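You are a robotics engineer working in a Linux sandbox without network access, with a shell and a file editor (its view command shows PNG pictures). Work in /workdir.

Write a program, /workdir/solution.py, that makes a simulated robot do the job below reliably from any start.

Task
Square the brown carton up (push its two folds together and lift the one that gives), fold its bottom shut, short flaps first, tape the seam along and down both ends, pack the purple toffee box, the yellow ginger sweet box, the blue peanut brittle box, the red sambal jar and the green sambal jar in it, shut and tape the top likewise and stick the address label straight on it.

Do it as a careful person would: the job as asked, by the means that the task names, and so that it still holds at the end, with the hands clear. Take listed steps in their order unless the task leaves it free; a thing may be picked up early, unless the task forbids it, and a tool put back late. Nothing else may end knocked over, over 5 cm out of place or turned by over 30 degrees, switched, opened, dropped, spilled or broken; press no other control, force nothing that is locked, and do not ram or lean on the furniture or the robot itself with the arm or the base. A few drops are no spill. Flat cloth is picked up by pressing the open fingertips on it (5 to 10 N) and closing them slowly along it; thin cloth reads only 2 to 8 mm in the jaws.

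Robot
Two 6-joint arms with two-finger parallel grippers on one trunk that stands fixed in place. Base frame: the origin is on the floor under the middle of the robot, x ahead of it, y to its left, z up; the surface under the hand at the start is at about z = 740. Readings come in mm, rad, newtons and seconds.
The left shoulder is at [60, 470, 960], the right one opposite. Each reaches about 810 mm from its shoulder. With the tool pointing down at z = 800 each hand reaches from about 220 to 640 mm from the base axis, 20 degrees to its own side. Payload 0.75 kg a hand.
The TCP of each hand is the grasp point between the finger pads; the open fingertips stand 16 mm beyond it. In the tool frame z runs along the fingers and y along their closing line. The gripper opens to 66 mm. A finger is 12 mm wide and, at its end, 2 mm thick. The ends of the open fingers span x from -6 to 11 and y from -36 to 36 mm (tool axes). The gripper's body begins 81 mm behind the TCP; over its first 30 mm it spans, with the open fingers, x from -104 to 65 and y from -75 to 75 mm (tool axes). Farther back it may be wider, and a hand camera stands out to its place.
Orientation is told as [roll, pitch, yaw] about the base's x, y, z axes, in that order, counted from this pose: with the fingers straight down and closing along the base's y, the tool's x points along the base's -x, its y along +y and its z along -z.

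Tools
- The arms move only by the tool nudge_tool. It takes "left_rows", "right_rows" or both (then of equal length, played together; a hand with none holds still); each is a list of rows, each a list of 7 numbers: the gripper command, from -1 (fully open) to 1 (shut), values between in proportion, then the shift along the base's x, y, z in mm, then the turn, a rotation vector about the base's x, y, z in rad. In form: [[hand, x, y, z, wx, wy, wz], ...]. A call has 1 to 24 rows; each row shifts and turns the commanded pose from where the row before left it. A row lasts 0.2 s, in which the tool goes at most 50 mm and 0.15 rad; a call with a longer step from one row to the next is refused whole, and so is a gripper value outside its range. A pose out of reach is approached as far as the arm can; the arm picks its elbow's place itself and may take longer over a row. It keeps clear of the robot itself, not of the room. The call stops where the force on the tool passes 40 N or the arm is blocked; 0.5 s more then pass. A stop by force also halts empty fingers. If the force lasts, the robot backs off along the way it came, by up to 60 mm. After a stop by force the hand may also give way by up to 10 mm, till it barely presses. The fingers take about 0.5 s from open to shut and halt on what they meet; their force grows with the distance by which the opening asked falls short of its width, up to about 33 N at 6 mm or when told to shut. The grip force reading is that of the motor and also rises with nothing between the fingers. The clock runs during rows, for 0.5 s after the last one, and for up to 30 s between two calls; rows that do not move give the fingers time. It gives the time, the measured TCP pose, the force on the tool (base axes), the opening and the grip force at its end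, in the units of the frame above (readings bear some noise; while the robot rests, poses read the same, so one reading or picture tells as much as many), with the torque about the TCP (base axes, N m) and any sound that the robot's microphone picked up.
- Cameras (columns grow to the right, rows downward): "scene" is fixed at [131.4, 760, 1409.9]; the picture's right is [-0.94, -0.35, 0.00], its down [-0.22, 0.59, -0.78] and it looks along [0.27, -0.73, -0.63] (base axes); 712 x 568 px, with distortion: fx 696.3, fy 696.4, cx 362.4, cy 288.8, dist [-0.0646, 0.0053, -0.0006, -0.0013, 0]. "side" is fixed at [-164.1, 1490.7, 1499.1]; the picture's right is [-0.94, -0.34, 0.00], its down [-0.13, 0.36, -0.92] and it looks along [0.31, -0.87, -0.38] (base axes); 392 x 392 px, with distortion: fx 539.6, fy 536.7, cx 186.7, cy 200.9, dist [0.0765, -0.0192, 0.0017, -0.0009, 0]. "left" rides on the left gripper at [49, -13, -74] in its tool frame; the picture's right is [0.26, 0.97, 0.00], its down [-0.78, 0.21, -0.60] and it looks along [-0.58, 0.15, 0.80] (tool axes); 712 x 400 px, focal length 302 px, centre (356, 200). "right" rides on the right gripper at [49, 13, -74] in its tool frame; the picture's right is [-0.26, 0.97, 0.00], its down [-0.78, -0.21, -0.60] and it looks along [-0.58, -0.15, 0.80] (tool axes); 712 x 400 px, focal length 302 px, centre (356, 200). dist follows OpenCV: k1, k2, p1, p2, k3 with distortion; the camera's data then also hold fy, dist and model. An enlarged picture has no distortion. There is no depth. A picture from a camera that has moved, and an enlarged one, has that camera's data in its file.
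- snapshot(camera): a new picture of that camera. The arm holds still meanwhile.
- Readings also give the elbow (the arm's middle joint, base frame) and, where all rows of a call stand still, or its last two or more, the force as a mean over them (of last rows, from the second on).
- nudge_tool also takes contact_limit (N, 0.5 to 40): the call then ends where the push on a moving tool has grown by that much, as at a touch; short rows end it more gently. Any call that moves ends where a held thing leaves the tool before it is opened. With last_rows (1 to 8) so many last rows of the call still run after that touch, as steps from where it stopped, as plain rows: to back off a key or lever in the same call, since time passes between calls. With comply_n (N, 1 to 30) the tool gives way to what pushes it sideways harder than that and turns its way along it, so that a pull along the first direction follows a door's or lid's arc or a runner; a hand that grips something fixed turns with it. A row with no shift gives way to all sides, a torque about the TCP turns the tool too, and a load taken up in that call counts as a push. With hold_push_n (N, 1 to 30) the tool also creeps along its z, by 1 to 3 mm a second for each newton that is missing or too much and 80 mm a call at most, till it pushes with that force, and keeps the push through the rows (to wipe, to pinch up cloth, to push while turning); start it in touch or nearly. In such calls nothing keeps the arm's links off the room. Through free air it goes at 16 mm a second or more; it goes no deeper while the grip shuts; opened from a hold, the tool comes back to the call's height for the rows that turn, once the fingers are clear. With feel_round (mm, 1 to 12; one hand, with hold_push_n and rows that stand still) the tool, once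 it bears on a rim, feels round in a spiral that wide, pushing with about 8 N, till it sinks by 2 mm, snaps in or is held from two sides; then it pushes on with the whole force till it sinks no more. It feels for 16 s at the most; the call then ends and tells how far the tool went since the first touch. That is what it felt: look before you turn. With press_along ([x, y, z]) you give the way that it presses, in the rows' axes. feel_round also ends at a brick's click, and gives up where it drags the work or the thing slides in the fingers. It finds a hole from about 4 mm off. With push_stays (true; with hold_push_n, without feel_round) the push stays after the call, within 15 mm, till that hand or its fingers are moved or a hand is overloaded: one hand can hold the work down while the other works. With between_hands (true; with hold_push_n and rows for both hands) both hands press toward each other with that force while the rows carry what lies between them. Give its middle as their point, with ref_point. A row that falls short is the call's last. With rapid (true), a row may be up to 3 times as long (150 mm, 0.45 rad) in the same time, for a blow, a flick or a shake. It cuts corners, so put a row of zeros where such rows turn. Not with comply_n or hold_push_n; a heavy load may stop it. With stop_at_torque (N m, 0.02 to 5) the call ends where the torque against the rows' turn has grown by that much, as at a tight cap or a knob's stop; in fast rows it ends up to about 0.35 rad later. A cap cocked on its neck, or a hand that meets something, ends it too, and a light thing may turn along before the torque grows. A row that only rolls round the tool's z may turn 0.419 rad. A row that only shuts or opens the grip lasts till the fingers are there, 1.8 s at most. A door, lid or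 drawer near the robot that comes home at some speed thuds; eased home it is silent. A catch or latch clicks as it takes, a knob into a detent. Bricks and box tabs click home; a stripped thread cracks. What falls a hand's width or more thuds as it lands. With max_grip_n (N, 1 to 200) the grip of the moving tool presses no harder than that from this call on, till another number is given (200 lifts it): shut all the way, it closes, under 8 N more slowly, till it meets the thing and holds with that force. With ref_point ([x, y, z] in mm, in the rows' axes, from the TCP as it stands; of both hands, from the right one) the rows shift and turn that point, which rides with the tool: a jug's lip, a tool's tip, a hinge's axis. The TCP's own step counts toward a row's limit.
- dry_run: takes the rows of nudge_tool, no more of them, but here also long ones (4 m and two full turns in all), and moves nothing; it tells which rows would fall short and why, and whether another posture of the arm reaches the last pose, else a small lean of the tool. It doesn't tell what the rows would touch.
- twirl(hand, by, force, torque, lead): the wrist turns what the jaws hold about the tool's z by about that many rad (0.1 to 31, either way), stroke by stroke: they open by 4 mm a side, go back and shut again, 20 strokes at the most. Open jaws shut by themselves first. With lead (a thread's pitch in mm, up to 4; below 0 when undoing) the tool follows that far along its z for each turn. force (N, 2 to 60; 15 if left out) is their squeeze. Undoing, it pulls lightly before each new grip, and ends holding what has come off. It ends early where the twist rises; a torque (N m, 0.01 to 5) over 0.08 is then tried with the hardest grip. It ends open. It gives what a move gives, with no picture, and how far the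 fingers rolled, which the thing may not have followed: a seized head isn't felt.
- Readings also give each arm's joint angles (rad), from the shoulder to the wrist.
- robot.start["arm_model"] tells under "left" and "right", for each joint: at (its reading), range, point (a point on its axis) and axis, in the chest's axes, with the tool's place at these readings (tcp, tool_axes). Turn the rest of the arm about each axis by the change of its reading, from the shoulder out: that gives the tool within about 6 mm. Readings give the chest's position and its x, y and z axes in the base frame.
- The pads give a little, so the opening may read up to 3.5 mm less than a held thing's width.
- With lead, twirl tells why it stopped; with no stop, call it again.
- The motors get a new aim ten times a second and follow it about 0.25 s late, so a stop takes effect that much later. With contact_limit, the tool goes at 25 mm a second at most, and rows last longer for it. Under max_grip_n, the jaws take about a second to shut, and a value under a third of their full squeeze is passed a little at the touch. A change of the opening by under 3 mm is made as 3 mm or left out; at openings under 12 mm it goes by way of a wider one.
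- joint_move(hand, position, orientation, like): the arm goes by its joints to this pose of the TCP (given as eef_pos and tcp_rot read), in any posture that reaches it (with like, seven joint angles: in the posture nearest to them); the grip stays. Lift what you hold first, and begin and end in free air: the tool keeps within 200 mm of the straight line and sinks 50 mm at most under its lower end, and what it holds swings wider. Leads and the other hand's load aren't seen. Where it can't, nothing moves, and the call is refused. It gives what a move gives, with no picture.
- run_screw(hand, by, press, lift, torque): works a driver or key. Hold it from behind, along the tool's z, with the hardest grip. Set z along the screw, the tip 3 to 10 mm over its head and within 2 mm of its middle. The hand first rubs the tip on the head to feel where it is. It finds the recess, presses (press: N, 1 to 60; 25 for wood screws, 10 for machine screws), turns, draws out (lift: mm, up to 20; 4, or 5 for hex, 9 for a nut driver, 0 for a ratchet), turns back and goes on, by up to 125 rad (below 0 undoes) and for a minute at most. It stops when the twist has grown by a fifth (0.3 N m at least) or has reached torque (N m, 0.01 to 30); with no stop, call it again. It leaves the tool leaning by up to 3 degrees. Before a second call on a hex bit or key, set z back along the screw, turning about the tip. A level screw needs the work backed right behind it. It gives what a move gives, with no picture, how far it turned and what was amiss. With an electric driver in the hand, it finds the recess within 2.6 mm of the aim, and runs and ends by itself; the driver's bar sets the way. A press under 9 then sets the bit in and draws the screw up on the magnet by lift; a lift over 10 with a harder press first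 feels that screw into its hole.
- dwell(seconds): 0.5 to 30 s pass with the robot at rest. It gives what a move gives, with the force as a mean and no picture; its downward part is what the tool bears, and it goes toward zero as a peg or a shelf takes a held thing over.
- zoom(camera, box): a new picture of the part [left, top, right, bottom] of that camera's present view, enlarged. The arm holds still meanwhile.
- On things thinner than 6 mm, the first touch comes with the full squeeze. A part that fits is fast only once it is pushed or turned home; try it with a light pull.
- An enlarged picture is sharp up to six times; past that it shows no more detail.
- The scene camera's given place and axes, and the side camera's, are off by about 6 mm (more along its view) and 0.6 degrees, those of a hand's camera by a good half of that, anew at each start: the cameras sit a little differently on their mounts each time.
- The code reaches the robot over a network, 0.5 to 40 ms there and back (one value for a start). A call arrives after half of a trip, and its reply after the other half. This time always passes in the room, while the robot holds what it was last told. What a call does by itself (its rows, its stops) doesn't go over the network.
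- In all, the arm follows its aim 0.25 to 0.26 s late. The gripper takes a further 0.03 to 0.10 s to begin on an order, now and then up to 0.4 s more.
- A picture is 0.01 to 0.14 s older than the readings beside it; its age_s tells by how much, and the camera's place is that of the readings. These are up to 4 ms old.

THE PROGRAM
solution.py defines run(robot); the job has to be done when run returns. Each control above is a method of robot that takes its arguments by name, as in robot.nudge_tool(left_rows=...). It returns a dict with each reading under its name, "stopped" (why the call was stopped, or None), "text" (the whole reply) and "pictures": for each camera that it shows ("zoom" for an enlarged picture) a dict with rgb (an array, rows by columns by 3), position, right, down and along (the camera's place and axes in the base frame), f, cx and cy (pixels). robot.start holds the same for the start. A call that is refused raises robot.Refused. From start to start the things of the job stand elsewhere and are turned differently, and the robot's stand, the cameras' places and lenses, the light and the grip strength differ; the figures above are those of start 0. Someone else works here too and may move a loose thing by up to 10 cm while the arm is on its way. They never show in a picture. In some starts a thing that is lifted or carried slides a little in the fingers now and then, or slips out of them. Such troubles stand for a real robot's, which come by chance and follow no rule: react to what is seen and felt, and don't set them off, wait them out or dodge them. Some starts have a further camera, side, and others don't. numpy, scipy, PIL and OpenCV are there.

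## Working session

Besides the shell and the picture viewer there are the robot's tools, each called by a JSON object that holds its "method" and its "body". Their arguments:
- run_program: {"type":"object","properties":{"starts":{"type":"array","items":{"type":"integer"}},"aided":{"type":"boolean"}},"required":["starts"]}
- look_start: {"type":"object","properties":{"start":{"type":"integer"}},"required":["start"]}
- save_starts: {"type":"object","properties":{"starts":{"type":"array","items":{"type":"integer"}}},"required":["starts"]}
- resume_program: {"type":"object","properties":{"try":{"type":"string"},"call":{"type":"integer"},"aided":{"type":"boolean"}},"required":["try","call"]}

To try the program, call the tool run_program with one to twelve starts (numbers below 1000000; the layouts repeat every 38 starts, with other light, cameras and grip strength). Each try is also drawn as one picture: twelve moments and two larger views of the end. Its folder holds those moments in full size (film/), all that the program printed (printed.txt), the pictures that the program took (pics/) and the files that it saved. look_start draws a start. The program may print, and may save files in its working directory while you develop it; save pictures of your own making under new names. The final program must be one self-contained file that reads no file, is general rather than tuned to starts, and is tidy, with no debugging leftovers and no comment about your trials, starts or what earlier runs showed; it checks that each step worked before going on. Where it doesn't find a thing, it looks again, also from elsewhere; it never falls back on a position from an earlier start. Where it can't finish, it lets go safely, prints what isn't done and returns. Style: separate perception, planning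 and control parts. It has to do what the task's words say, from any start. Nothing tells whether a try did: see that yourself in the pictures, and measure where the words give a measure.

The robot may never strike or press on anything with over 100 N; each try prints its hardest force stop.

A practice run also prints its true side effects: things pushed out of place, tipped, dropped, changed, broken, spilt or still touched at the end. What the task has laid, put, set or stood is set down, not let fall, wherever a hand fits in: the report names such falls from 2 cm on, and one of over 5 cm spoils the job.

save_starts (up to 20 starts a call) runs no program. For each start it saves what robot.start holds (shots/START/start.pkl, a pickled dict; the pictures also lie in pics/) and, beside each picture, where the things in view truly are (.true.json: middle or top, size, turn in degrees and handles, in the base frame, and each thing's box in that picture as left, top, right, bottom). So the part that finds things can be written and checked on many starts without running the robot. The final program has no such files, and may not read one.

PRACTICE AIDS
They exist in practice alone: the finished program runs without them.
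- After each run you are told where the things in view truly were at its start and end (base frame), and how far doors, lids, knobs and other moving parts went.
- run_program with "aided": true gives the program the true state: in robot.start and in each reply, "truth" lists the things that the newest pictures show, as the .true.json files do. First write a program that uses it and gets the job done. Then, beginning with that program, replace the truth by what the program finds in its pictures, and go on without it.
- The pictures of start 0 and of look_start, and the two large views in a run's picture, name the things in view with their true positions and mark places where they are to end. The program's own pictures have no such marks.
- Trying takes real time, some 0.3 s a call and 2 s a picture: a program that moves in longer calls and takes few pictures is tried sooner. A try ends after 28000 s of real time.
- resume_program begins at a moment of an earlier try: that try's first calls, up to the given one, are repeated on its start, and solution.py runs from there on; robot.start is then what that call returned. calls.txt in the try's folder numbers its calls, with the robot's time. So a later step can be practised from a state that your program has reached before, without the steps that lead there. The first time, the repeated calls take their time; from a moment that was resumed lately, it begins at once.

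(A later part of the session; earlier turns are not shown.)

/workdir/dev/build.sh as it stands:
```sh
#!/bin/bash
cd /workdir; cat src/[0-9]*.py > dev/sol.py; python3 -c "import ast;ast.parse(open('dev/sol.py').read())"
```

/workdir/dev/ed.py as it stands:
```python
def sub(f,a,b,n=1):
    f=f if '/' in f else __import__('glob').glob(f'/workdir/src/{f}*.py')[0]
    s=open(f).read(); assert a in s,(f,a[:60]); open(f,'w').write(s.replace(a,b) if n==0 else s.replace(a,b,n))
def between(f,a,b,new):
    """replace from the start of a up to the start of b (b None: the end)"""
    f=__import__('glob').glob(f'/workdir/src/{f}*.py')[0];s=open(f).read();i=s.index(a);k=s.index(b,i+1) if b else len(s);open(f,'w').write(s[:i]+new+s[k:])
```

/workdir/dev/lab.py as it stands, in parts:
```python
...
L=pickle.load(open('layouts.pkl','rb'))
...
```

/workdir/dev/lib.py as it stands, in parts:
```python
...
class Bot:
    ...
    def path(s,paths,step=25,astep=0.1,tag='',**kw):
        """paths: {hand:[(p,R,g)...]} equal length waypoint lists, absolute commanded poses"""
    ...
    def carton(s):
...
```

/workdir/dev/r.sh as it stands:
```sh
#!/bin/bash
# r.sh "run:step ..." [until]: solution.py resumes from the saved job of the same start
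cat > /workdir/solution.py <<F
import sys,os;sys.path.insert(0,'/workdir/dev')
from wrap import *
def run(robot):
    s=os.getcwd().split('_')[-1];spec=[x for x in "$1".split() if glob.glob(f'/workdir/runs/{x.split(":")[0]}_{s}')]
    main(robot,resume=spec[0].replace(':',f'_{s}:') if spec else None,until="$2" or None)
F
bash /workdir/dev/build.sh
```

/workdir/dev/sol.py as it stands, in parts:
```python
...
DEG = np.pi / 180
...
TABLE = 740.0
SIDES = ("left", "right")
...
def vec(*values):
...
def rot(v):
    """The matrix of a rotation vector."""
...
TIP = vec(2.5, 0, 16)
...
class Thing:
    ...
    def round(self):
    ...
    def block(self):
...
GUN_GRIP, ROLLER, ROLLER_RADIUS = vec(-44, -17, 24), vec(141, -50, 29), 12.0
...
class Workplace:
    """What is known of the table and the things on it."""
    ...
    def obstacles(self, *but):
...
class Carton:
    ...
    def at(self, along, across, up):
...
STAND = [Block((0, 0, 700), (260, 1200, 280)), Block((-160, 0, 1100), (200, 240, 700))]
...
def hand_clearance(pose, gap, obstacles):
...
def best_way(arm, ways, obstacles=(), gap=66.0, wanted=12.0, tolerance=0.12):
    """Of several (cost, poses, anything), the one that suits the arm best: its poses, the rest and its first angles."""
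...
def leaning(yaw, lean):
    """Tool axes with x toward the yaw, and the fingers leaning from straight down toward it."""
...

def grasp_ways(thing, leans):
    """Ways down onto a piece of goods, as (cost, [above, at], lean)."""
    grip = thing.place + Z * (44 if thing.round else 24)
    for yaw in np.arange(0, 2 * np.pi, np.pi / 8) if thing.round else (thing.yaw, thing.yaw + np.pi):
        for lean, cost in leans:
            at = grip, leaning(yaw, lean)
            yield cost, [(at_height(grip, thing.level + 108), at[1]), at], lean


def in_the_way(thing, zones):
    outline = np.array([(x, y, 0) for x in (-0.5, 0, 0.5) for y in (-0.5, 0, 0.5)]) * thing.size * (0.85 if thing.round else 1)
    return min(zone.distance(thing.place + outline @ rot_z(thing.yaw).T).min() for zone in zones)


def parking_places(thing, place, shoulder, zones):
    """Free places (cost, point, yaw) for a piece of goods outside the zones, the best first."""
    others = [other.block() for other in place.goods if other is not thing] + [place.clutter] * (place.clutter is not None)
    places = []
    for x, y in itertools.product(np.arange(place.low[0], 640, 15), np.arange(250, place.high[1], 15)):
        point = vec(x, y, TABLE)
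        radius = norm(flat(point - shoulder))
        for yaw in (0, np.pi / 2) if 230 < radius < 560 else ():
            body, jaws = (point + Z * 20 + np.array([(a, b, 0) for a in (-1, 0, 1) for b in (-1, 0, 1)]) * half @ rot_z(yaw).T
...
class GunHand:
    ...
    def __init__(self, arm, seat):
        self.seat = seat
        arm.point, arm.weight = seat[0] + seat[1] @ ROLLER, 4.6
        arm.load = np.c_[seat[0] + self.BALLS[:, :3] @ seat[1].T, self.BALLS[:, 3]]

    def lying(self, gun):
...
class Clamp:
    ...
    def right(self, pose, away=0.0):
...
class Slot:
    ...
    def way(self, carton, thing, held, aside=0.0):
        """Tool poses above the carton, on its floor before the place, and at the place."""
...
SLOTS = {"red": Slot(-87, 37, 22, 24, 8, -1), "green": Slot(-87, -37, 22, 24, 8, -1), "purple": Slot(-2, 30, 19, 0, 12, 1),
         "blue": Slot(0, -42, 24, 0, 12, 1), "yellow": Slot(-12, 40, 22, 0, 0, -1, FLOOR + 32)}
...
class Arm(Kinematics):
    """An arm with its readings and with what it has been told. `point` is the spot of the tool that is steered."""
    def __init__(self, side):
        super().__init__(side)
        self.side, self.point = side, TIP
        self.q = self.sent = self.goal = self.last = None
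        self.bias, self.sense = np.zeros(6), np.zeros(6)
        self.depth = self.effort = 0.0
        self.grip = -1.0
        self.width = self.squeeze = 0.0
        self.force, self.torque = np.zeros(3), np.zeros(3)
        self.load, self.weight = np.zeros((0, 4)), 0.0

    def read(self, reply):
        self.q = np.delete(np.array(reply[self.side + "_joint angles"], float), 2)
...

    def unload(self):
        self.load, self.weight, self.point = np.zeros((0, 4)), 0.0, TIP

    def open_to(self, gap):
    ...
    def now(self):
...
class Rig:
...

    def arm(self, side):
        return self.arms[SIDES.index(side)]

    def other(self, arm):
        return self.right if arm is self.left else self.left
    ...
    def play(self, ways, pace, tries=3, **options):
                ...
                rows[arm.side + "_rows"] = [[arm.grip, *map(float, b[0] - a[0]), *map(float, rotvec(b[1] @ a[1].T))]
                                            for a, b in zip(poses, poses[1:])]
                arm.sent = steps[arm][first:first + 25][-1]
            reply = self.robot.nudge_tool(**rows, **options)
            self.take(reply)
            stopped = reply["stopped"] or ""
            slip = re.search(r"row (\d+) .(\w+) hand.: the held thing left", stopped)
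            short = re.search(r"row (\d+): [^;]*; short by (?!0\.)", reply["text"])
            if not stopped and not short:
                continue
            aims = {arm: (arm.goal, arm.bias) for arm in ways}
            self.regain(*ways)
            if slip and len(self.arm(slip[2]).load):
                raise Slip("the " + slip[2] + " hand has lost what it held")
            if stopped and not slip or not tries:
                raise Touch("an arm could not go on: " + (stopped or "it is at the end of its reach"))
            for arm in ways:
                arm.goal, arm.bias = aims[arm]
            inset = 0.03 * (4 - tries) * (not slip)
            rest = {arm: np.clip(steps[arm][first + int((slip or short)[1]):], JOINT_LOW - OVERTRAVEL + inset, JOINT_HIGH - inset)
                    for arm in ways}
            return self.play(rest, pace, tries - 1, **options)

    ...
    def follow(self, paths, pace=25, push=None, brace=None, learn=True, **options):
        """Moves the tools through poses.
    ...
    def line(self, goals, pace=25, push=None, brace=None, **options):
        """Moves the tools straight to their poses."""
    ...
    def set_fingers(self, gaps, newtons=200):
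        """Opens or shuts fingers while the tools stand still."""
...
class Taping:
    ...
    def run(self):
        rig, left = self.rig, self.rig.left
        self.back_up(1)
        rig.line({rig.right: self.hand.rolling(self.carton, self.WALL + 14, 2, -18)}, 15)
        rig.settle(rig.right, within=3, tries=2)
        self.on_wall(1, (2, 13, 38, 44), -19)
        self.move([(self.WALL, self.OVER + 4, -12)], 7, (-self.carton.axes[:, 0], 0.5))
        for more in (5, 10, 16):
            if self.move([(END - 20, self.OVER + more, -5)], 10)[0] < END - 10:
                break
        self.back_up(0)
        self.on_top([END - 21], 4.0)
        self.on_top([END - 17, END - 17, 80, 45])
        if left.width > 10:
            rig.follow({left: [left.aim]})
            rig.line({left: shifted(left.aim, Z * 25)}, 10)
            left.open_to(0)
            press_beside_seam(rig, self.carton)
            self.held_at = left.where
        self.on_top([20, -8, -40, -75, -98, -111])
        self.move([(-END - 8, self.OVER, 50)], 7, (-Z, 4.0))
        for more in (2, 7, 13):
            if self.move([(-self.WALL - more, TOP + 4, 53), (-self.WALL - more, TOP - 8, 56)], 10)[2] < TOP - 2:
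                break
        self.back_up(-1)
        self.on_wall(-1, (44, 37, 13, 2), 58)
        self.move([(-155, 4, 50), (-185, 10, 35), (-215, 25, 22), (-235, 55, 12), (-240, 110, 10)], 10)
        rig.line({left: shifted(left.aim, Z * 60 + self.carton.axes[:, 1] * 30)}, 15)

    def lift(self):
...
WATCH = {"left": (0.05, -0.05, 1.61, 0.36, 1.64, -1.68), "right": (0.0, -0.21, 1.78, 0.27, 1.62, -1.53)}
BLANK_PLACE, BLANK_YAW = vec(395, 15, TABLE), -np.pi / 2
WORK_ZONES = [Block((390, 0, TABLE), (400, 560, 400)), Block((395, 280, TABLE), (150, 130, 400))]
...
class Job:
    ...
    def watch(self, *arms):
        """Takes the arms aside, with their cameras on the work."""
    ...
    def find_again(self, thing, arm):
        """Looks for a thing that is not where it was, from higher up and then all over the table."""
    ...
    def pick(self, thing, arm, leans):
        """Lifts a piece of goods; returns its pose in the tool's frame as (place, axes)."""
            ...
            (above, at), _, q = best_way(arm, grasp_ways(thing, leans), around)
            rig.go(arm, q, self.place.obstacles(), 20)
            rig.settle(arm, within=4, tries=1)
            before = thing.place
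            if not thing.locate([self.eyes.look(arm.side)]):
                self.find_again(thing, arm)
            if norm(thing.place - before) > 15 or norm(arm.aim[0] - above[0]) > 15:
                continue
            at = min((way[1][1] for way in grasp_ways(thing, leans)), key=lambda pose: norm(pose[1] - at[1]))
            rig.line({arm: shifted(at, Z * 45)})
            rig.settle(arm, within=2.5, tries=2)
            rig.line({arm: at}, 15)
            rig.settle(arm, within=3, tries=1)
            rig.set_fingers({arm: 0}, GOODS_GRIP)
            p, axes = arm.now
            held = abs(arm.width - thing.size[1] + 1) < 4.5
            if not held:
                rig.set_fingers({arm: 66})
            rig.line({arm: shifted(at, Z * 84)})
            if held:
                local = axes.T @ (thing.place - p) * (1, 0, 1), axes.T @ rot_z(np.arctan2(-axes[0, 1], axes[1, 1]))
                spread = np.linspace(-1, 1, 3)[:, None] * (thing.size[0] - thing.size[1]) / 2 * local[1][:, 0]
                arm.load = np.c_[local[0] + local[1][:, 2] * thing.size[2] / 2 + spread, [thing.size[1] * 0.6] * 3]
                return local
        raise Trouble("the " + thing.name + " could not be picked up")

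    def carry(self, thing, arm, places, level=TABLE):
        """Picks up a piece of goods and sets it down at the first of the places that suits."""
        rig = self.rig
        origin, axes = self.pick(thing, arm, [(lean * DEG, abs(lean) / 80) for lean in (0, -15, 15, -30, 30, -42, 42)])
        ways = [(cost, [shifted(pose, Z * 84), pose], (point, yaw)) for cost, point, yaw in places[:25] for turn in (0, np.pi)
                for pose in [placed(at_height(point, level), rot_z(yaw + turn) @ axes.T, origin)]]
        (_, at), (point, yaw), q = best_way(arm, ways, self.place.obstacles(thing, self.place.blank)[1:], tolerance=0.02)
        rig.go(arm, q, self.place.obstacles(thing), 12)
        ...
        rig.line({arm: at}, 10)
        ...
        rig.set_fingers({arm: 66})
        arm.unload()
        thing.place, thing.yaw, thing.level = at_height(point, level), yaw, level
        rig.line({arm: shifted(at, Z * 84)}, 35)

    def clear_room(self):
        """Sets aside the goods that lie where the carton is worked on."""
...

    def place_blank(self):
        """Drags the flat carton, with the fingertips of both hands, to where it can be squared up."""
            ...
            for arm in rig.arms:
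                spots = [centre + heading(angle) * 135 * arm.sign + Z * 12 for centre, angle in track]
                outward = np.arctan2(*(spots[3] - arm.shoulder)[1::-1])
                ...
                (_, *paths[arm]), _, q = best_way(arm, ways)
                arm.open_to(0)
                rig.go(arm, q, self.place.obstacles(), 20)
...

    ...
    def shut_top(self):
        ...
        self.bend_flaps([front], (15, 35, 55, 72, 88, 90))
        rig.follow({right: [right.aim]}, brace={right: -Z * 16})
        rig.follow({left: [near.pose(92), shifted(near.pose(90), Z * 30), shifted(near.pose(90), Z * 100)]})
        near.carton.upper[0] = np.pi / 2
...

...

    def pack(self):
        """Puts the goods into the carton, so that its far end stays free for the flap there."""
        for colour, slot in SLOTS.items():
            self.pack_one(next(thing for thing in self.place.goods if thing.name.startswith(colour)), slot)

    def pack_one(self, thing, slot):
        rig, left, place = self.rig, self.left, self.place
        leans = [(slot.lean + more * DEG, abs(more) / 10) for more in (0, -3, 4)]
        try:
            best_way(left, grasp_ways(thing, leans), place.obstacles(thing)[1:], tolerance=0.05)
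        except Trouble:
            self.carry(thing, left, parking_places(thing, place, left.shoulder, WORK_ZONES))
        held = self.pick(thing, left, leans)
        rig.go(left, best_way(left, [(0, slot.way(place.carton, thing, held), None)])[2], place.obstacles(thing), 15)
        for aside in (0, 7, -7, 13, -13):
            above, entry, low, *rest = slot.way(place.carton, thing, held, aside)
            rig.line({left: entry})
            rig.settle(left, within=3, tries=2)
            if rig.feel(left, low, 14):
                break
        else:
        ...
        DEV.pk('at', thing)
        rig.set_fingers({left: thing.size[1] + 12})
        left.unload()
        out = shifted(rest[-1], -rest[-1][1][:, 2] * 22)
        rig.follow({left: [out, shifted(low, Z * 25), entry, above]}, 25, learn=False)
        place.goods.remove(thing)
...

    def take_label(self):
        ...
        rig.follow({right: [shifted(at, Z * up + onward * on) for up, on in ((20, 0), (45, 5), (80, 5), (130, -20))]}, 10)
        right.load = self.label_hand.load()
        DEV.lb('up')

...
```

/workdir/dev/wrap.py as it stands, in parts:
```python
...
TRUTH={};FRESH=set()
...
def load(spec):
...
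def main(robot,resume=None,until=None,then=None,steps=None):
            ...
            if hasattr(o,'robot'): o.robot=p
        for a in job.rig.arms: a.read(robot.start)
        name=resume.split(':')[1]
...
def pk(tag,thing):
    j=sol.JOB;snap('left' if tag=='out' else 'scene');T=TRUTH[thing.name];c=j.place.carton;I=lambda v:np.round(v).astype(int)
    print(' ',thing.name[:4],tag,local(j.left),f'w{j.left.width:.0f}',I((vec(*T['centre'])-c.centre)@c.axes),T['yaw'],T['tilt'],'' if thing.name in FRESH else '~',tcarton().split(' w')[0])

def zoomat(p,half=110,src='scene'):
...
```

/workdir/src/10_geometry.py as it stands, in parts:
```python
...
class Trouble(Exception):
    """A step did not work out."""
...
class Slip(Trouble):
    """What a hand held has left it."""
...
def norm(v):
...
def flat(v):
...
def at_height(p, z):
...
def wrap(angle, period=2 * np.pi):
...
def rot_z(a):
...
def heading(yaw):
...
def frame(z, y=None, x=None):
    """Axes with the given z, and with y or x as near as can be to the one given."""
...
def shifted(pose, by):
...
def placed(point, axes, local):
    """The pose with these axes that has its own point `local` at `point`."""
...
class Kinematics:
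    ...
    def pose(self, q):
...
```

```bash
cd /workdir/dev; python3 - <<'E'
from lab import *
s0=list(L)[0] if isinstance(L,dict) else 0
print(type(L),len(L),type(L[s0]));x=L[s0];print(list(x)[:30] if isinstance(x,dict) else x[:2])
arms={s:Arm(s) for s in SIDES}
for s,a in arms.items(): a.q=vec(*WATCH[s]);a.width=66
leans=[(lean * DEG, abs(lean) / 80) for lean in (0, -15, 15, -30, 30, -42, 42)]
for s in (L if isinstance(L,dict) else range(len(L))):
    P=Workplace()
    for g in P.goods:
        t=L[s].get(g.name)
        if t: g.place,g.yaw=at_height(t['centre'],TABLE),t['yaw']*DEG*(not g.round)
    G=[g for g in P.goods if g.place is not None]
    for g in G:
        ok=[]
        for a in arms.values():
            try: best_way(a,grasp_ways(g,leans),[o.block() for o in G if o is not g]+STAND);ok.append(1)
            except Trouble: ok.append(0)
            if ok[0]: break
        if not ok[0]: print(s,g.name[:6],g.place[:2],round(g.yaw/DEG),ok,[round(norm(flat(g.place-a.shoulder))) for a in arms.values()])
E
```

```text
<class 'dict'> 38 <class 'dict'>
['brown carton', 'purple toffee box', 'brown carton inside', 'yellow ginger sweet box', 'blue peanut brittle box', 'red sambal jar', 'green sambal jar', 'address label', 'brown carton left wall', 'brown carton front bottom flap', 'brown carton left bottom flap', 'brown carton back wall', 'brown carton back bottom flap', 'brown carton front top flap', 'brown carton left top flap', 'brown carton back top flap']
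0 yellow [570.   3.] 31 [0, 1] [692, 696]
2 blue p [552.  -2.] -112 [0, 1] [682, 679]
12 yellow [ 547. -104.] 70 [0, 1] [753, 609]
13 blue p [545. -91.] -72 [0, 1] [742, 616]
19 blue p [615.  86.] -154 [0, 0] [675, 786]
22 blue p [560.  40.] 58 [0, 1] [659, 714]
32 blue p [556. -81.] 103 [0, 1] [741, 630]
36 blue p [604.  27.] -124 [0, 0] [702, 737]
37 purple [563.  -1.] -112 [0, 1] [689, 688]
```

```bash
cd /workdir; cat > /tmp/e.py <<'E'
import sys;sys.path.insert(0,'/workdir/dev')
from ed import *
sub('44','''        rig.line({left: shifted(left.aim, Z * 60 + self.carton.axes[:, 1] * 30)}, 15)
''','''        rig.follow({left: [left.now, shifted(left.now, Z * 20), shifted(left.now, Z * 60 + self.carton.axes[:, 1] * 30)]}, 15, learn=False)
''')
between('30','def grasp_ways','def in_the_way','''def grasp_ways(thing, leans):
    """Ways down onto a piece of goods, as (cost, [above, at], roll). `leans` lists (lean, roll, cost)."""
    for yaw in np.arange(0, 2 * np.pi, np.pi / 8) if thing.round else (thing.yaw, thing.yaw + np.pi):
        for lean, roll, cost in leans:
            grip = thing.place + Z * (44 if thing.round else 24 + 14 * abs(roll))
            axes = rot(heading(yaw) * roll) @ leaning(yaw, lean)
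            yield cost, [(at_height(grip, thing.level + 108), axes), (grip, axes)], heading(yaw) * roll


LEANS = [(lean * DEG, 0.0, abs(lean) / 80) for lean in (0, -15, 15, -30, 30, -42, 42)]
FAR_LEANS = [(lean, roll * DEG, cost + abs(roll) / 15) for lean, _, cost in LEANS for roll in (0, 12, -12, 24, -24, 35, -35)]


def can_grasp(arm, thing, leans, obstacles, tolerance=0.12):
    try:
        best_way(arm, grasp_ways(thing, leans), obstacles, tolerance=tolerance)
    except Trouble:
        return False
    return True


''')
sub('40','''        self.load, self.weight = np.zeros((0, 4)), 0.0

''','''        self.load, self.weight, self.held_width = np.zeros((0, 4)), 0.0, 0.0

''')
sub('40','''    def unload(self):
        self.load, self.weight, self.point = np.zeros((0, 4)), 0.0, TIP
''','''    def hold(self, load, weight=0.0, point=TIP):
        """Notes what the fingers hold, as balls in the tool's frame."""
        self.load, self.weight, self.point, self.held_width = load, weight, point, self.held_width or self.width

    def unload(self):
        self.load, self.weight, self.point, self.held_width = np.zeros((0, 4)), 0.0, TIP, 0.0
''')
sub('40','''            if not stopped and not short:
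                continue
''','''            empty = [arm for arm in ways if arm.width < 0.4 * arm.held_width or slip and slip[2] == arm.side and len(arm.load)]
            if not stopped and not short and not empty:
                continue
''')
sub('40','''            if slip and len(self.arm(slip[2]).load):
                raise Slip("the " + slip[2] + " hand has lost what it held")
''','''            if empty:
                empty[0].unload()
                raise Slip("the " + empty[0].side + " hand has lost what it held")
''')
sub('40','''    def arm(self, side):
        return self.arms[SIDES.index(side)]

''','')
sub('32','''        arm.point, arm.weight = seat[0] + seat[1] @ ROLLER, 4.6
        arm.load = np.c_[seat[0] + self.BALLS[:, :3] @ seat[1].T, self.BALLS[:, 3]]
''','''        arm.hold(np.c_[seat[0] + self.BALLS[:, :3] @ seat[1].T, self.BALLS[:, 3]], 4.6, seat[0] + seat[1] @ ROLLER)
''')
sub('62','right.load = self.label_hand.load()','right.hold(self.label_hand.load())')
sub('50','''            at = min((way[1][1] for way in grasp_ways(thing, leans)), key=lambda pose: norm(pose[1] - at[1]))
''','''            _, (_, at), roll = min(grasp_ways(thing, leans), key=lambda way: norm(way[1][1][1] - at[1]))
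''')
between('50','            p, axes = arm.now\n            held','        raise Trouble("the " + thing.name + " could not be picked up")','''            p, axes = arm.now[0], rot(-roll) @ arm.now[1]
            local = axes.T @ (thing.place - p) * (1, 0, 1), axes.T @ rot_z(np.arctan2(-axes[0, 1], axes[1, 1]))
            if abs(arm.width - thing.size[1] + 1) < 4.5 + 12 * norm(roll):
                spread = np.linspace(-1, 1, 3)[:, None] * (thing.size[0] - thing.size[1]) / 2 * local[1][:, 0]
                arm.hold(np.c_[local[0] + local[1][:, 2] * thing.size[2] / 2 + spread, [thing.size[1] * 0.6] * 3])
            else:
                rig.set_fingers({arm: 66})
            rig.line({arm: shifted(at, Z * 84)})
            if len(arm.load):
                return local
''')
sub('50','def carry(self, thing, arm, places, level=TABLE):','def carry(self, thing, arm, places, level=TABLE, leans=LEANS):')
sub('50','self.pick(thing, arm, [(lean * DEG, abs(lean) / 80) for lean in (0, -15, 15, -30, 30, -42, 42)])','self.pick(thing, arm, leans)')
sub('50','''        rig.set_fingers({arm: 66})
        arm.unload()
''','''        arm.unload()
        rig.set_fingers({arm: 66})
''')
sub('60','''        rig.set_fingers({left: thing.size[1] + 12})
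        left.unload()
''','''        left.unload()
        rig.set_fingers({left: thing.size[1] + 12})
''')
between('50','    def clear_room','    def place_blank','''    def after_slip(self, thing, arm):
        """Takes the empty hand up and finds what has slipped out of it."""
        thing.place, thing.level = at_height(arm.where, TABLE), TABLE
        arm.open_to(66)
        self.rig.line({arm: shifted(arm.now, Z * 60)})
        DEV.pk('slip', thing)
        self.find_again(thing, arm)

    def set_aside(self, thing):
        """The left hand parks a piece of goods; what it can't reach, the right one first lays on the flat carton."""
        place = self.place
        around = place.obstacles(thing, place.blank)[1:]
        for leans, arm in itertools.product((LEANS, FAR_LEANS), self.rig.arms):
            if can_grasp(arm, thing, leans, around):
                break
        else:
            raise Trouble("the " + thing.name + " is out of reach")
        self.watch(self.rig.other(arm))
        try:
            if arm is self.left:
                self.carry(thing, arm, parking_places(thing, place, arm.shoulder, WORK_ZONES), TABLE, leans)
            else:
                self.carry(thing, arm, [(0, vec(place.blank.place[0], 10, TABLE), -np.pi / 4)], TABLE + 13, leans)
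        except Slip:
            self.after_slip(thing, arm)

    def clear_room(self):
        """Sets aside the goods that lie where the carton is worked on."""
        goods = self.place.goods
        for _ in range(14):
            todo = [thing for thing in goods if in_the_way(thing, WORK_ZONES) < -2 or thing.level > TABLE]
            if not todo:
                return
            self.set_aside(max(todo, key=lambda t: (t.level, min(in_the_way(t, [o.block()]) for o in goods if o is not t) > 25, t.place[1])))
        raise Trouble("the goods could not be set aside")

''')
between('50','                spots = [centre + heading','                arm.open_to(0)','''                (_, *paths[arm]), _, q = best_way(arm, dragging_ways(arm, track), STAND, 0, 45)
''')
sub('30','''def in_the_way''','''def dragging_ways(arm, track):
    """Ways, as (cost, [above, ...], None), of a fingertip on its half of the flat carton along a track of (place, yaw)."""
    for lean, inward, ahead in itertools.product((5, 20, 30, 40, 50), (0, 35), (0, 35)):
        spots = [centre + rot_z(yaw) @ vec((135 - inward) * arm.sign, ahead, 12) for centre, yaw in track]
        axes = leaning(np.arctan2(*(arm.shoulder - spots[3])[1::-1]), -lean * DEG)
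        yield abs(lean - 20) / 60 + (inward + ahead) / 100, [placed(p, axes, TIP) for p in [spots[0] + Z * 85] + spots], None


def in_the_way''')
between('60','    def pack(self)','        held = self.pick','''    def pack(self):
        """Puts the goods into the carton, so that its far end stays free for the flap there."""
        for colour, slot in SLOTS.items():
            thing = next(thing for thing in self.place.goods if thing.name.startswith(colour))
            for _ in range(5):
                try:
                    self.pack_one(thing, slot)
                except Slip:
                    self.after_slip(thing, self.left)
                if thing not in self.place.goods:
                    break
            else:
                raise Trouble("the " + thing.name + " could not be packed")

    def pack_one(self, thing, slot):
        rig, left, place = self.rig, self.left, self.place
        leans = [(slot.lean + more * DEG, 0.0, abs(more) / 10) for more in (0, -3, 4)]
        if not can_grasp(left, thing, leans, place.obstacles(thing)[1:], 0.05):
            return self.set_aside(thing)
''')
sub('54','''        rig.follow({right: [right.aim]}, brace={right: -Z * 16})
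''','''        front.gap = 8
        right.open_to(front.gap)
        rig.follow({right: [front.pose(90)] * 3}, 6, brace={right: -Z * 9}, learn=False)
        rig.follow({right: [front.pose(90)]}, brace={right: -Z * 16})
''')
sub('dev/wrap.py',"T=TRUTH[thing.name];c=j.place.carton;","T=TRUTH[thing.name];c=j.place.carton\n    if tag=='slip': return print('  SLIP',thing.name,j.left.where,T['centre'],T['yaw'],T['tilt'],thing.name in FRESH)\n    ")
sub('dev/wrap.py',"        for a in job.rig.arms: a.read(robot.start)","        for a in job.rig.arms: a.read(robot.start);a.held_width=getattr(a,'held_width',0)")
E
python3 /tmp/e.py; bash dev/r.sh ""; cd dev; python3 - <<'E'
from lab import *
arms={s:Arm(s) for s in SIDES}
for s,a in arms.items(): a.q=vec(*WATCH[s]);a.width=66
for s in (19,36):
    P=Workplace()
    for g in P.goods:
        t=L[s].get(g.name);g.place,g.yaw=at_height(t['centre'],TABLE),t['yaw']*DEG*(not g.round)
    g=P.goods[2];r=best_way(arms['left'],grasp_ways(g,FAR_LEANS),[o.block() for o in P.goods if o is not g]+STAND);print(s,r[1]/DEG,r[0][1][1][:,2])
for s in L:
    c=L[s]['brown carton'];yaw=BLANK_YAW+wrap(c['yaw']*DEG-BLANK_YAW,np.pi);start=at_height(c['centre'],TABLE)+heading(c['yaw']*DEG)*85
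    track=[(start+(BLANK_PLACE-start)*t,yaw+(BLANK_YAW-yaw)*t**2) for t in np.linspace(0,1,7)];o=[]
    for a in arms.values():
        try: P,_,q=best_way(a,dragging_ways(a,track),STAND,0,45);o.append(round(min(hand_clearance(p,0,STAND) for p in P)))
        except Trouble: o.append(None)
    if None in o or min(o)<50: print(s,start,o)
E
```

```text
19 [-21.6 -10.5  -0. ] [ 0.4 -0.2 -0.9]
36 [-19.6 -29.   -0. ] [ 0.5 -0.3 -0.8]
```

{"method": "run_program", "body": {"starts": [38,57,74,47,51,58,46,62,41,43,45,49], "aided": true}}

```text
start 38: the program ran to its end; ended at 271 s after 192 calls; force stops 0; side effects: none; picture: runs/106_start38/film.png
truly, at the start (base frame, mm): brown carton middle [365.0, -15.0, 742.0], turned -90.0 degrees; purple toffee box middle [563.0, 90.0, 756.0], turned 173.0 degrees; brown carton inside top [320.0, -15.0, 828.0], turned -90.0 degrees; yellow ginger sweet box middle [570.0, 3.0, 755.0], turned 31.0 degrees; blue peanut brittle box middle [345.0, 196.0, 757.0], turned -42.0 degrees; red sambal jar middle [239.0, 319.0, 770.0], turned 177.0 degrees; green sambal jar middle [368.0, 352.0, 770.0], turned 102.0 degrees; address label middle [585.0, -350.0, 815.0], turned -90.0 degrees; brown carton back wall middle [365.0, -185.0, 752.0], turned to 178.0 degrees (shut 90.0, open 0.0); brown carton back bottom flap middle [271.0, -185.0, 752.0], turned to 0.0 degrees (shut 90.0, open 0.0); brown carton left wall middle [365.0, 20.0, 749.0], turned to 2.0 degrees (shut 90.0, open 0.0); brown carton front bottom flap middle [271.0, -15.0, 742.0], turned to 0.0 degrees (shut 90.0, open 0.0); brown carton left bottom flap middle [275.0, 20.0, 749.0], turned to 0.0 degrees (shut 90.0, open 0.0); brown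 carton right wall middle [365.0, -220.0, 745.0], turned to 2.0 degrees (shut 90.0, open 0.0); brown carton back top flap middle [459.0, -185.0, 752.0], turned to 0.0 degrees (shut 90.0, open 0.0); brown carton right bottom flap middle [275.0, -220.0, 745.0], turned to -0.0 degrees (shut 90.0, open 0.0)
truly, at the end (base frame, mm): purple toffee box middle [532.0, 486.0, 756.0], turned -90.0 degrees; brown carton inside top [329.0, -45.0, 828.0], turned -88.0 degrees; yellow ginger sweet box middle [425.0, 486.0, 755.0], turned 180.0 degrees; blue peanut brittle box middle [515.0, 350.0, 757.0], turned 90.0 degrees; red sambal jar middle [239.0, 319.0, 770.0], turned 177.0 degrees; green sambal jar middle [366.0, 396.0, 770.0], turned 57.0 degrees; address label middle [585.0, -350.0, 815.0], turned -90.0 degrees; red tape gun middle [373.0, -471.0, 769.0], turned 2.0 degrees; brown carton right wall middle [377.0, -165.0, 829.0], turned to 90.4 degrees (shut 90.0, open 0.0); brown carton right bottom flap middle [287.0, -168.0, 829.0], turned to 0.0 degrees (shut 90.0, open 0.0); brown carton right top flap middle [467.0, -162.0, 829.0], turned to -0.0 degrees (shut 90.0, open 0.0); brown carton left wall middle [369.0, 78.0, 829.0], turned to 90.4 degrees (shut 90.0, open 0.0); brown carton left top flap middle [459.0, 81.0, 829.0], turned to 0.0 degrees (shut 90.0, open 0.0); label feeder middle [611.0, -350.0, 777.0], turned -90.0 degrees; brown carton back wall middle [373.0, -43.0, 915.0], turned to 89.6 degrees (shut 90.0, open 0.0); brown carton back bottom flap middle [280.0, -46.0, 915.0], turned to 0.0 degrees (shut 90.0, open 0.0)
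truly, parts that move: brown carton back wall turns from 90 (shut) to 0 (open) degrees: 178 at the start, 45 to 178 on the way, 89.6 at the end; brown carton back bottom flap turns from 90 (shut) to 0 (open) degrees: 0 at the start, 0 to 0 on the way, 0 at the end; brown carton left wall turns from 90 (shut) to 0 (open) degrees: 2 at the start, 2 to 135 on the way, 90.4 at the end; brown carton front bottom flap turns from 90 (shut) to 0 (open) degrees: 0 at the start, 0 to 0 on the way, 0 at the end; brown carton left bottom flap turns from 90 (shut) to 0 (open) degrees: 0 at the start, 0 to 0 on the way, 0 at the end; brown carton right wall turns from 90 (shut) to 0 (open) degrees: 2 at the start, 2 to 135 on the way, 90.4 at the end; brown carton back top flap turns from 90 (shut) to 0 (open) degrees: 0 at the start, 0 to 0 on the way, 0 at the end; brown carton right bottom flap turns from 90 (shut) to 0 (open) degrees: -0 at the start, -0 to -0 on the way, 0 at the end

start 57: the program ran to its end; ended at 235 s after 166 calls; force stops 1, the hardest at 41 N; side effects: paket right is still touched; paket back is still touched; paket is still touched; picture: runs/106_start57/film.png
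truly, at the start (base frame, mm): brown carton middle [441.0, -87.0, 742.0], turned -94.0 degrees; purple toffee box middle [570.0, 316.0, 756.0], turned -124.0 degrees; brown carton inside top [396.0, -84.0, 828.0], turned -94.0 degrees; yellow ginger sweet box middle [499.0, 149.0, 755.0], turned -17.0 degrees; blue peanut brittle box middle [615.0, 86.0, 757.0], turned -154.0 degrees; red sambal jar middle [367.0, 102.0, 770.0], turned 13.0 degrees; green sambal jar middle [440.0, 253.0, 770.0], turned -59.0 degrees; address label middle [729.0, -443.0, 815.0], turned -57.0 degrees; brown carton left bottom flap middle [354.0, -45.0, 749.0], turned to 0.0 degrees (shut 90.0, open 0.0); brown carton left wall middle [443.0, -52.0, 749.0], turned to 2.0 degrees (shut 90.0, open 0.0); brown carton front bottom flap middle [347.0, -80.0, 742.0], turned to 0.0 degrees (shut 90.0, open 0.0); brown carton back bottom flap middle [335.0, -250.0, 752.0], turned to 0.0 degrees (shut 90.0, open 0.0); brown carton right bottom flap middle [337.0, -285.0, 745.0], turned to -0.0 degrees (shut 90.0, open 0.0); brown carton back wall middle [429.0, -256.0, 752.0], turned to 178.0 degrees (shut 90.0, open 0.0); brown carton left top flap middle [533.0, -58.0, 749.0], turned to 0.0 degrees (shut 90.0, open 0.0); brown carton right wall middle [426.0, -292.0, 745.0], turned to 2.0 degrees (shut 90.0, open 0.0)
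truly, at the end (base frame, mm): brown carton middle [409.0, 101.0, 753.0], turned -92.0 degrees; purple toffee box middle [525.0, 357.0, 756.0], turned -90.0 degrees; brown carton inside top [365.0, 105.0, 839.0], turned -92.0 degrees; yellow ginger sweet box middle [506.0, 476.0, 755.0], turned 0.0 degrees; blue peanut brittle box middle [620.0, 383.0, 757.0], turned 93.0 degrees; red sambal jar middle [328.0, 474.0, 770.0], turned 126.0 degrees; green sambal jar middle [403.0, 401.0, 770.0], turned -82.0 degrees; address label middle [729.0, -443.0, 815.0], turned -57.0 degrees; brown carton right wall middle [403.0, -90.0, 803.0], turned to 32.3 degrees (shut 90.0, open 0.0); brown carton left wall middle [411.0, 152.0, 801.0], turned to 32.3 degrees (shut 90.0, open 0.0); brown carton back wall middle [404.0, -40.0, 851.0], turned to 147.7 degrees (shut 90.0, open 0.0); brown carton right top flap middle [493.0, -93.0, 803.0], turned to 0.1 degrees (shut 90.0, open 0.0); brown carton left top flap middle [501.0, 149.0, 801.0], turned to 0.0 degrees (shut 90.0, open 0.0); brown carton right bottom flap middle [313.0, -87.0, 803.0], turned to -0.0 degrees (shut 90.0, open 0.0); brown carton left bottom flap middle [321.0, 154.0, 801.0], turned to 0.0 degrees (shut 90.0, open 0.0); brown carton back top flap middle [498.0, -43.0, 851.0], turned to 0.0 degrees (shut 90.0, open 0.0)
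truly, parts that move: brown carton left bottom flap turns from 90 (shut) to 0 (open) degrees: 0 at the start, 0 to 0 on the way, 0 at the end; brown carton left wall turns from 90 (shut) to 0 (open) degrees: 2 at the start, 2 to 36 on the way, 32.3 at the end; brown carton front bottom flap turns from 90 (shut) to 0 (open) degrees: 0 at the start, 0 to 0 on the way, 0 at the end; brown carton back bottom flap turns from 90 (shut) to 0 (open) degrees: 0 at the start, 0 to 0 on the way, 0 at the end; brown carton right bottom flap turns from 90 (shut) to 0 (open) degrees: -0 at the start, -0 to -0 on the way, -0 at the end; brown carton back wall turns from 90 (shut) to 0 (open) degrees: 178 at the start, 144 to 178 on the way, 147.7 at the end; brown carton left top flap turns from 90 (shut) to 0 (open) degrees: 0 at the start, 0 to 0 on the way, 0 at the end; brown carton right wall turns from 90 (shut) to 0 (open) degrees: 2 at the start, 2 to 36 on the way, 32.3 at the end

start 74: the program ran to its end; ended at 175 s after 128 calls; force stops 1, the hardest at 82 N; side effects: none; picture: runs/106_start74/film.png
truly, at the start (base frame, mm): brown carton middle [413.0, -6.0, 742.0], turned -103.0 degrees; purple toffee box middle [412.0, 224.0, 756.0], turned 92.0 degrees; brown carton inside top [369.0, 4.0, 828.0], turned -103.0 degrees; yellow ginger sweet box middle [521.0, 357.0, 755.0], turned -32.0 degrees; blue peanut brittle box middle [604.0, 27.0, 757.0], turned -124.0 degrees; red sambal jar middle [366.0, 361.0, 770.0], turned -142.0 degrees; green sambal jar middle [269.0, 328.0, 770.0], turned 25.0 degrees; address label middle [618.0, -253.0, 815.0], turned -85.0 degrees; red tape gun middle [439.0, -422.0, 769.0], turned 4.0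 degrees; brown carton left bottom flap middle [333.0, 48.0, 749.0], turned to 0.0 degrees (shut 90.0, open 0.0); brown carton left wall middle [420.0, 28.0, 749.0], turned to 2.0 degrees (shut 90.0, open 0.0); brown carton left top flap middle [508.0, 8.0, 749.0], turned to 0.0 degrees (shut 90.0, open 0.0); brown carton front bottom flap middle [321.0, 15.0, 742.0], turned to 0.0 degrees (shut 90.0, open 0.0)
truly, at the end (base frame, mm): brown carton middle [411.0, -6.0, 742.0], turned -102.0 degrees; purple toffee box middle [459.0, 483.0, 756.0], turned 90.0 degrees; brown carton inside top [367.0, 3.0, 828.0], turned -102.0 degrees; yellow ginger sweet box middle [521.0, 357.0, 755.0], turned -32.0 degrees; blue peanut brittle box middle [610.0, 19.0, 762.0], turned -128.0 degrees; red sambal jar middle [367.0, 413.0, 770.0], turned 173.0 degrees; green sambal jar middle [269.0, 328.0, 770.0], turned 25.0 degrees; address label middle [618.0, -253.0, 815.0], turned -85.0 degrees; brown carton left top flap middle [506.0, 9.0, 749.0], turned to 0.1 degrees (shut 90.0, open 0.0); brown carton front top flap middle [503.0, -26.0, 742.0], turned to 0.0 degrees (shut 90.0, open 0.0); carton leaflet middle [778.0, 50.0, 873.0], turned -93.0 degrees; brown carton left wall middle [418.0, 28.0, 749.0], turned to 2.0 degrees (shut 90.0, open 0.0); brown carton back top flap middle [467.0, -192.0, 752.0], turned to 0.0 degrees (shut 90.0, open 0.0); label feeder middle [644.0, -250.0, 777.0], turned -85.0 degrees; brown carton left bottom flap middle [330.0, 47.0, 749.0], turned to 0.0 degrees (shut 90.0, open 0.0); brown carton front bottom flap middle [319.0, 14.0, 742.0], turned to 0.0 degrees (shut 90.0, open 0.0)
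truly, parts that move: brown carton left bottom flap turns from 90 (shut) to 0 (open) degrees: 0 at the start, 0 to 0 on the way, 0 at the end; brown carton left wall turns from 90 (shut) to 0 (open) degrees: 2 at the start, 2 to 2 on the way, 2 at the end; brown carton left top flap turns from 90 (shut) to 0 (open) degrees: 0 at the start, 0 to 0.1 on the way, 0.1 at the end; brown carton front bottom flap turns from 90 (shut) to 0 (open) degrees: 0 at the start, 0 to 0 on the way, 0 at the end; brown carton front top flap turns from 90 (shut) to 0 (open) degrees: 0 at the start, 0 to 0 on the way, 0 at the end; brown carton back wall turns from 90 (shut) to 0 (open) degrees: 178 at the start, 178 to 178 on the way, 178 at the end; brown carton right top flap turns from 90 (shut) to 0 (open) degrees: -0 at the start, -0 to -0 on the way, -0 at the end; brown carton right wall turns from 90 (shut) to 0 (open) degrees: 2 at the start, 2 to 2 on the way, 2 at the end

start 47: the program ran to its end; ended at 179 s after 130 calls; force stops 0; side effects: paket back is still touched; paket left is still touched; picture: runs/106_start47/film.png
truly, at the start (base frame, mm): purple toffee box middle [532.0, 26.0, 756.0], turned 106.0 degrees; brown carton inside top [228.0, -98.0, 828.0], turned -71.0 degrees; yellow ginger sweet box middle [412.0, 319.0, 755.0], turned 168.0 degrees; blue peanut brittle box middle [379.0, 209.0, 757.0], turned -57.0 degrees; red sambal jar middle [245.0, 184.0, 770.0], turned -107.0 degrees; green sambal jar middle [218.0, 349.0, 770.0], turned -147.0 degrees; address label middle [611.0, -388.0, 815.0], turned -126.0 degrees; brown carton back top flap middle [414.0, -213.0, 752.0], turned to 0.0 degrees (shut 90.0, open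 0.0); brown carton back wall middle [325.0, -244.0, 752.0], turned to 178.0 degrees (shut 90.0, open 0.0); brown carton right top flap middle [422.0, -248.0, 745.0], turned to -0.0 degrees (shut 90.0, open 0.0); brown carton front top flap middle [358.0, -53.0, 742.0], turned to 0.0 degrees (shut 90.0, open 0.0); brown carton back bottom flap middle [236.0, -275.0, 752.0], turned to 0.0 degrees (shut 90.0, open 0.0); brown carton left top flap middle [343.0, -21.0, 749.0], turned to 0.0 degrees (shut 90.0, open 0.0); brown carton right bottom flap middle [251.0, -307.0, 745.0], turned to -0.0 degrees (shut 90.0, open 0.0); brown carton left wall middle [258.0, -50.0, 749.0], turned to 2.0 degrees (shut 90.0, open 0.0); red tape gun middle [355.0, -433.0, 769.0], turned 23.0 degrees
truly, at the end (base frame, mm): brown carton middle [270.0, -83.0, 742.0], turned -71.0 degrees; purple toffee box middle [551.0, 456.0, 756.0], turned -1.0 degrees; brown carton inside top [228.0, -98.0, 829.0], turned -71.0 degrees; yellow ginger sweet box middle [411.0, 399.0, 755.0], turned -180.0 degrees; blue peanut brittle box middle [515.0, 338.0, 757.0], turned -91.0 degrees; red sambal jar middle [303.0, 400.0, 770.0], turned 96.0 degrees; green sambal jar middle [218.0, 349.0, 770.0], turned -147.0 degrees; address label middle [611.0, -388.0, 815.0], turned -126.0 degrees; brown carton left wall middle [258.0, -50.0, 749.0], turned to 2.0 degrees (shut 90.0, open 0.0); brown carton back wall middle [325.0, -244.0, 751.0], turned to 178.0 degrees (shut 90.0, open 0.0); brown carton left bottom flap middle [173.0, -79.0, 749.0], turned to 0.0 degrees (shut 90.0, open 0.0); brown carton left top flap middle [343.0, -21.0, 749.0], turned to 0.0 degrees (shut 90.0, open 0.0); brown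 carton right top flap middle [421.0, -248.0, 744.0], turned to -0.0 degrees (shut 90.0, open 0.0); brown carton right bottom flap middle [251.0, -307.0, 744.0], turned to -0.0 degrees (shut 90.0, open 0.0); brown carton back top flap middle [414.0, -214.0, 751.0], turned to 0.0 degrees (shut 90.0, open 0.0); brown carton back bottom flap middle [236.0, -275.0, 751.0], turned to 0.0 degrees (shut 90.0, open 0.0)
truly, parts that move: brown carton back top flap turns from 90 (shut) to 0 (open) degrees: 0 at the start, 0 to 0 on the way, 0 at the end; brown carton back wall turns from 90 (shut) to 0 (open) degrees: 178 at the start, 178 to 178 on the way, 178 at the end; brown carton right top flap turns from 90 (shut) to 0 (open) degrees: -0 at the start, -0 to -0 on the way, -0 at the end; brown carton front top flap turns from 90 (shut) to 0 (open) degrees: 0 at the start, 0 to 0 on the way, 0 at the end; brown carton back bottom flap turns from 90 (shut) to 0 (open) degrees: 0 at the start, 0 to 0 on the way, 0 at the end; brown carton left top flap turns from 90 (shut) to 0 (open) degrees: 0 at the start, 0 to 0 on the way, 0 at the end; brown carton right bottom flap turns from 90 (shut) to 0 (open) degrees: -0 at the start, -0 to -0 on the way, -0 at the end; brown carton left wall turns from 90 (shut) to 0 (open) degrees: 2 at the start, 2 to 2 on the way, 2 at the end

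start 51: the program ran to its end; ended at 244 s after 176 calls; force stops 1, the hardest at 40 N; side effects: paket right is still touched; paket back is still touched; paket left is still touched; picture: runs/106_start51/film.png
truly, at the start (base frame, mm): brown carton middle [359.0, -17.0, 742.0], turned -79.0 degrees; purple toffee box middle [266.0, 333.0, 756.0], turned 169.0 degrees; brown carton inside top [316.0, -26.0, 828.0], turned -79.0 degrees; yellow ginger sweet box middle [445.0, 317.0, 755.0], turned 28.0 degrees; blue peanut brittle box middle [545.0, -91.0, 757.0], turned -72.0 degrees; red sambal jar middle [485.0, 196.0, 770.0], turned 5.0 degrees; green sambal jar middle [251.0, 209.0, 770.0], turned -152.0 degrees; address label middle [588.0, -410.0, 815.0], turned -89.0 degrees; brown carton left top flap middle [441.0, 34.0, 749.0], turned to 0.0 degrees (shut 90.0, open 0.0); brown carton left wall middle [353.0, 17.0, 749.0], turned to 2.0 degrees (shut 90.0, open 0.0); brown carton back wall middle [392.0, -184.0, 752.0], turned to 178.0 degrees (shut 90.0, open 0.0); brown carton back bottom flap middle [299.0, -202.0, 752.0], turned to 0.0 degrees (shut 90.0, open 0.0); brown carton front bottom flap middle [267.0, -35.0, 742.0], turned to 0.0 degrees (shut 90.0, open 0.0); brown carton left bottom flap middle [264.0, 0.0, 749.0], turned to 0.0 degrees (shut 90.0, open 0.0); brown carton right bottom flap middle [310.0, -236.0, 745.0], turned to -0.0 degrees (shut 90.0, open 0.0); brown carton back top flap middle [484.0, -166.0, 752.0], turned to 0.0 degrees (shut 90.0, open 0.0)
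truly, at the end (base frame, mm): brown carton middle [407.0, 18.0, 747.0], turned -87.0 degrees; purple toffee box middle [266.0, 333.0, 756.0], turned 169.0 degrees; brown carton inside top [362.0, 13.0, 834.0], turned -87.0 degrees; yellow ginger sweet box middle [452.0, 401.0, 755.0], turned 0.0 degrees; blue peanut brittle box middle [573.0, 429.0, 757.0], turned 90.0 degrees; red sambal jar middle [544.0, 326.0, 770.0], turned 94.0 degrees; green sambal jar middle [317.0, 417.0, 770.0], turned -40.0 degrees; address label middle [588.0, -410.0, 815.0], turned -89.0 degrees; brown carton left wall middle [402.0, 114.0, 835.0], turned to 74.4 degrees (shut 90.0, open 0.0); brown carton right wall middle [414.0, -129.0, 824.0], turned to 74.4 degrees (shut 90.0, open 0.0); brown carton back wall middle [409.0, -34.0, 913.0], turned to 105.6 degrees (shut 90.0, open 0.0); brown carton left top flap middle [492.0, 118.0, 835.0], turned to 0.0 degrees (shut 90.0, open 0.0); brown carton left bottom flap middle [312.0, 109.0, 835.0], turned to 0.0 degrees (shut 90.0, open 0.0); brown carton right top flap middle [504.0, -125.0, 824.0], turned to 0.0 degrees (shut 90.0, open 0.0); brown carton right bottom flap middle [324.0, -134.0, 824.0], turned to 0.0 degrees (shut 90.0, open 0.0); brown carton back top flap middle [503.0, -29.0, 912.0], turned to 0.3 degrees (shut 90.0, open 0.0)
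truly, parts that move: brown carton left top flap turns from 90 (shut) to 0 (open) degrees: 0 at the start, 0 to 0 on the way, 0 at the end; brown carton left wall turns from 90 (shut) to 0 (open) degrees: 2 at the start, 2 to 75.1 on the way, 74.4 at the end; brown carton back wall turns from 90 (shut) to 0 (open) degrees: 178 at the start, 104.9 to 178 on the way, 105.6 at the end; brown carton back bottom flap turns from 90 (shut) to 0 (open) degrees: 0 at the start, 0 to 0 on the way, 0 at the end; brown carton front bottom flap turns from 90 (shut) to 0 (open) degrees: 0 at the start, 0 to 0 on the way, 0 at the end; brown carton left bottom flap turns from 90 (shut) to 0 (open) degrees: 0 at the start, 0 to 0 on the way, 0 at the end; brown carton right bottom flap turns from 90 (shut) to 0 (open) degrees: -0 at the start, -0 to -0 on the way, 0 at the end; brown carton back top flap turns from 90 (shut) to 0 (open) degrees: 0 at the start, 0 to 0.5 on the way, 0.3 at the end

start 58: the program ran to its end; ended at 197 s after 154 calls; force stops 1, the hardest at 45 N; side effects: paket is still touched; picture: runs/106_start58/film.png
truly, at the start (base frame, mm): brown carton middle [408.0, 31.0, 742.0], turned -101.0 degrees; purple toffee box middle [402.0, 324.0, 756.0], turned -82.0 degrees; brown carton inside top [364.0, 40.0, 828.0], turned -101.0 degrees; yellow ginger sweet box middle [288.0, 250.0, 755.0], turned 74.0 degrees; blue peanut brittle box middle [506.0, 298.0, 757.0], turned 124.0 degrees; red sambal jar middle [371.0, 221.0, 770.0], turned 78.0 degrees; green sambal jar middle [423.0, 498.0, 770.0], turned -12.0 degrees; address label middle [710.0, -319.0, 815.0], turned -64.0 degrees; brown carton back wall middle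 [376.0, -135.0, 752.0], turned to 178.0 degrees (shut 90.0, open 0.0); brown carton front bottom flap middle [316.0, 49.0, 742.0], turned to 0.0 degrees (shut 90.0, open 0.0); brown carton back bottom flap middle [283.0, -117.0, 752.0], turned to 0.0 degrees (shut 90.0, open 0.0); brown carton left bottom flap middle [327.0, 83.0, 749.0], turned to 0.0 degrees (shut 90.0, open 0.0); brown carton left wall middle [415.0, 66.0, 749.0], turned to 2.0 degrees (shut 90.0, open 0.0); brown carton front top flap middle [500.0, 13.0, 742.0], turned to 0.0 degrees (shut 90.0, open 0.0); brown carton back top flap middle [468.0, -153.0, 752.0], turned to 0.0 degrees (shut 90.0, open 0.0); brown carton left top flap middle [503.0, 49.0, 749.0], turned to 0.0 degrees (shut 90.0, open 0.0)
truly, at the end (base frame, mm): brown carton middle [393.0, 103.0, 744.0], turned -90.0 degrees; purple toffee box middle [523.0, 498.0, 756.0], turned -90.0 degrees; brown carton inside top [349.0, 102.0, 831.0], turned -90.0 degrees; yellow ginger sweet box middle [297.0, 420.0, 755.0], turned 91.0 degrees; blue peanut brittle box middle [509.0, 362.0, 757.0], turned 90.0 degrees; red sambal jar middle [402.0, 391.0, 770.0], turned 55.0 degrees; green sambal jar middle [423.0, 498.0, 770.0], turned -12.0 degrees; address label middle [710.0, -319.0, 815.0], turned -64.0 degrees; brown carton left wall middle [393.0, 138.0, 754.0], turned to 3.8 degrees (shut 90.0, open 0.0); brown carton left bottom flap middle [303.0, 138.0, 754.0], turned to -0.0 degrees (shut 90.0, open 0.0); brown carton left top flap middle [483.0, 139.0, 754.0], turned to 0.0 degrees (shut 90.0, open 0.0); brown carton back wall middle [394.0, -67.0, 756.0], turned to 176.2 degrees (shut 90.0, open 0.0); brown carton front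 bottom flap middle [299.0, 103.0, 744.0], turned to 0.4 degrees (shut 90.0, open 0.0); brown carton front top flap middle [487.0, 103.0, 744.0], turned to 0.4 degrees (shut 90.0, open 0.0); brown carton back top flap middle [488.0, -66.0, 756.0], turned to 0.0 degrees (shut 90.0, open 0.0); brown carton back bottom flap middle [300.0, -67.0, 756.0], turned to -0.0 degrees (shut 90.0, open 0.0)
truly, parts that move: brown carton back wall turns from 90 (shut) to 0 (open) degrees: 178 at the start, 144.5 to 178 on the way, 176.2 at the end; brown carton front bottom flap turns from 90 (shut) to 0 (open) degrees: 0 at the start, 0 to 0.4 on the way, 0.4 at the end; brown carton back bottom flap turns from 90 (shut) to 0 (open) degrees: 0 at the start, 0 to 0 on the way, -0 at the end; brown carton left bottom flap turns from 90 (shut) to 0 (open) degrees: 0 at the start, 0 to 0 on the way, -0 at the end; brown carton left wall turns from 90 (shut) to 0 (open) degrees: 2 at the start, 2 to 35.5 on the way, 3.8 at the end; brown carton front top flap turns from 90 (shut) to 0 (open) degrees: 0 at the start, 0 to 0.4 on the way, 0.4 at the end; brown carton back top flap turns from 90 (shut) to 0 (open) degrees: 0 at the start, 0 to 0 on the way, 0 at the end; brown carton left top flap turns from 90 (shut) to 0 (open) degrees: 0 at the start, 0 to 0 on the way, 0 at the end

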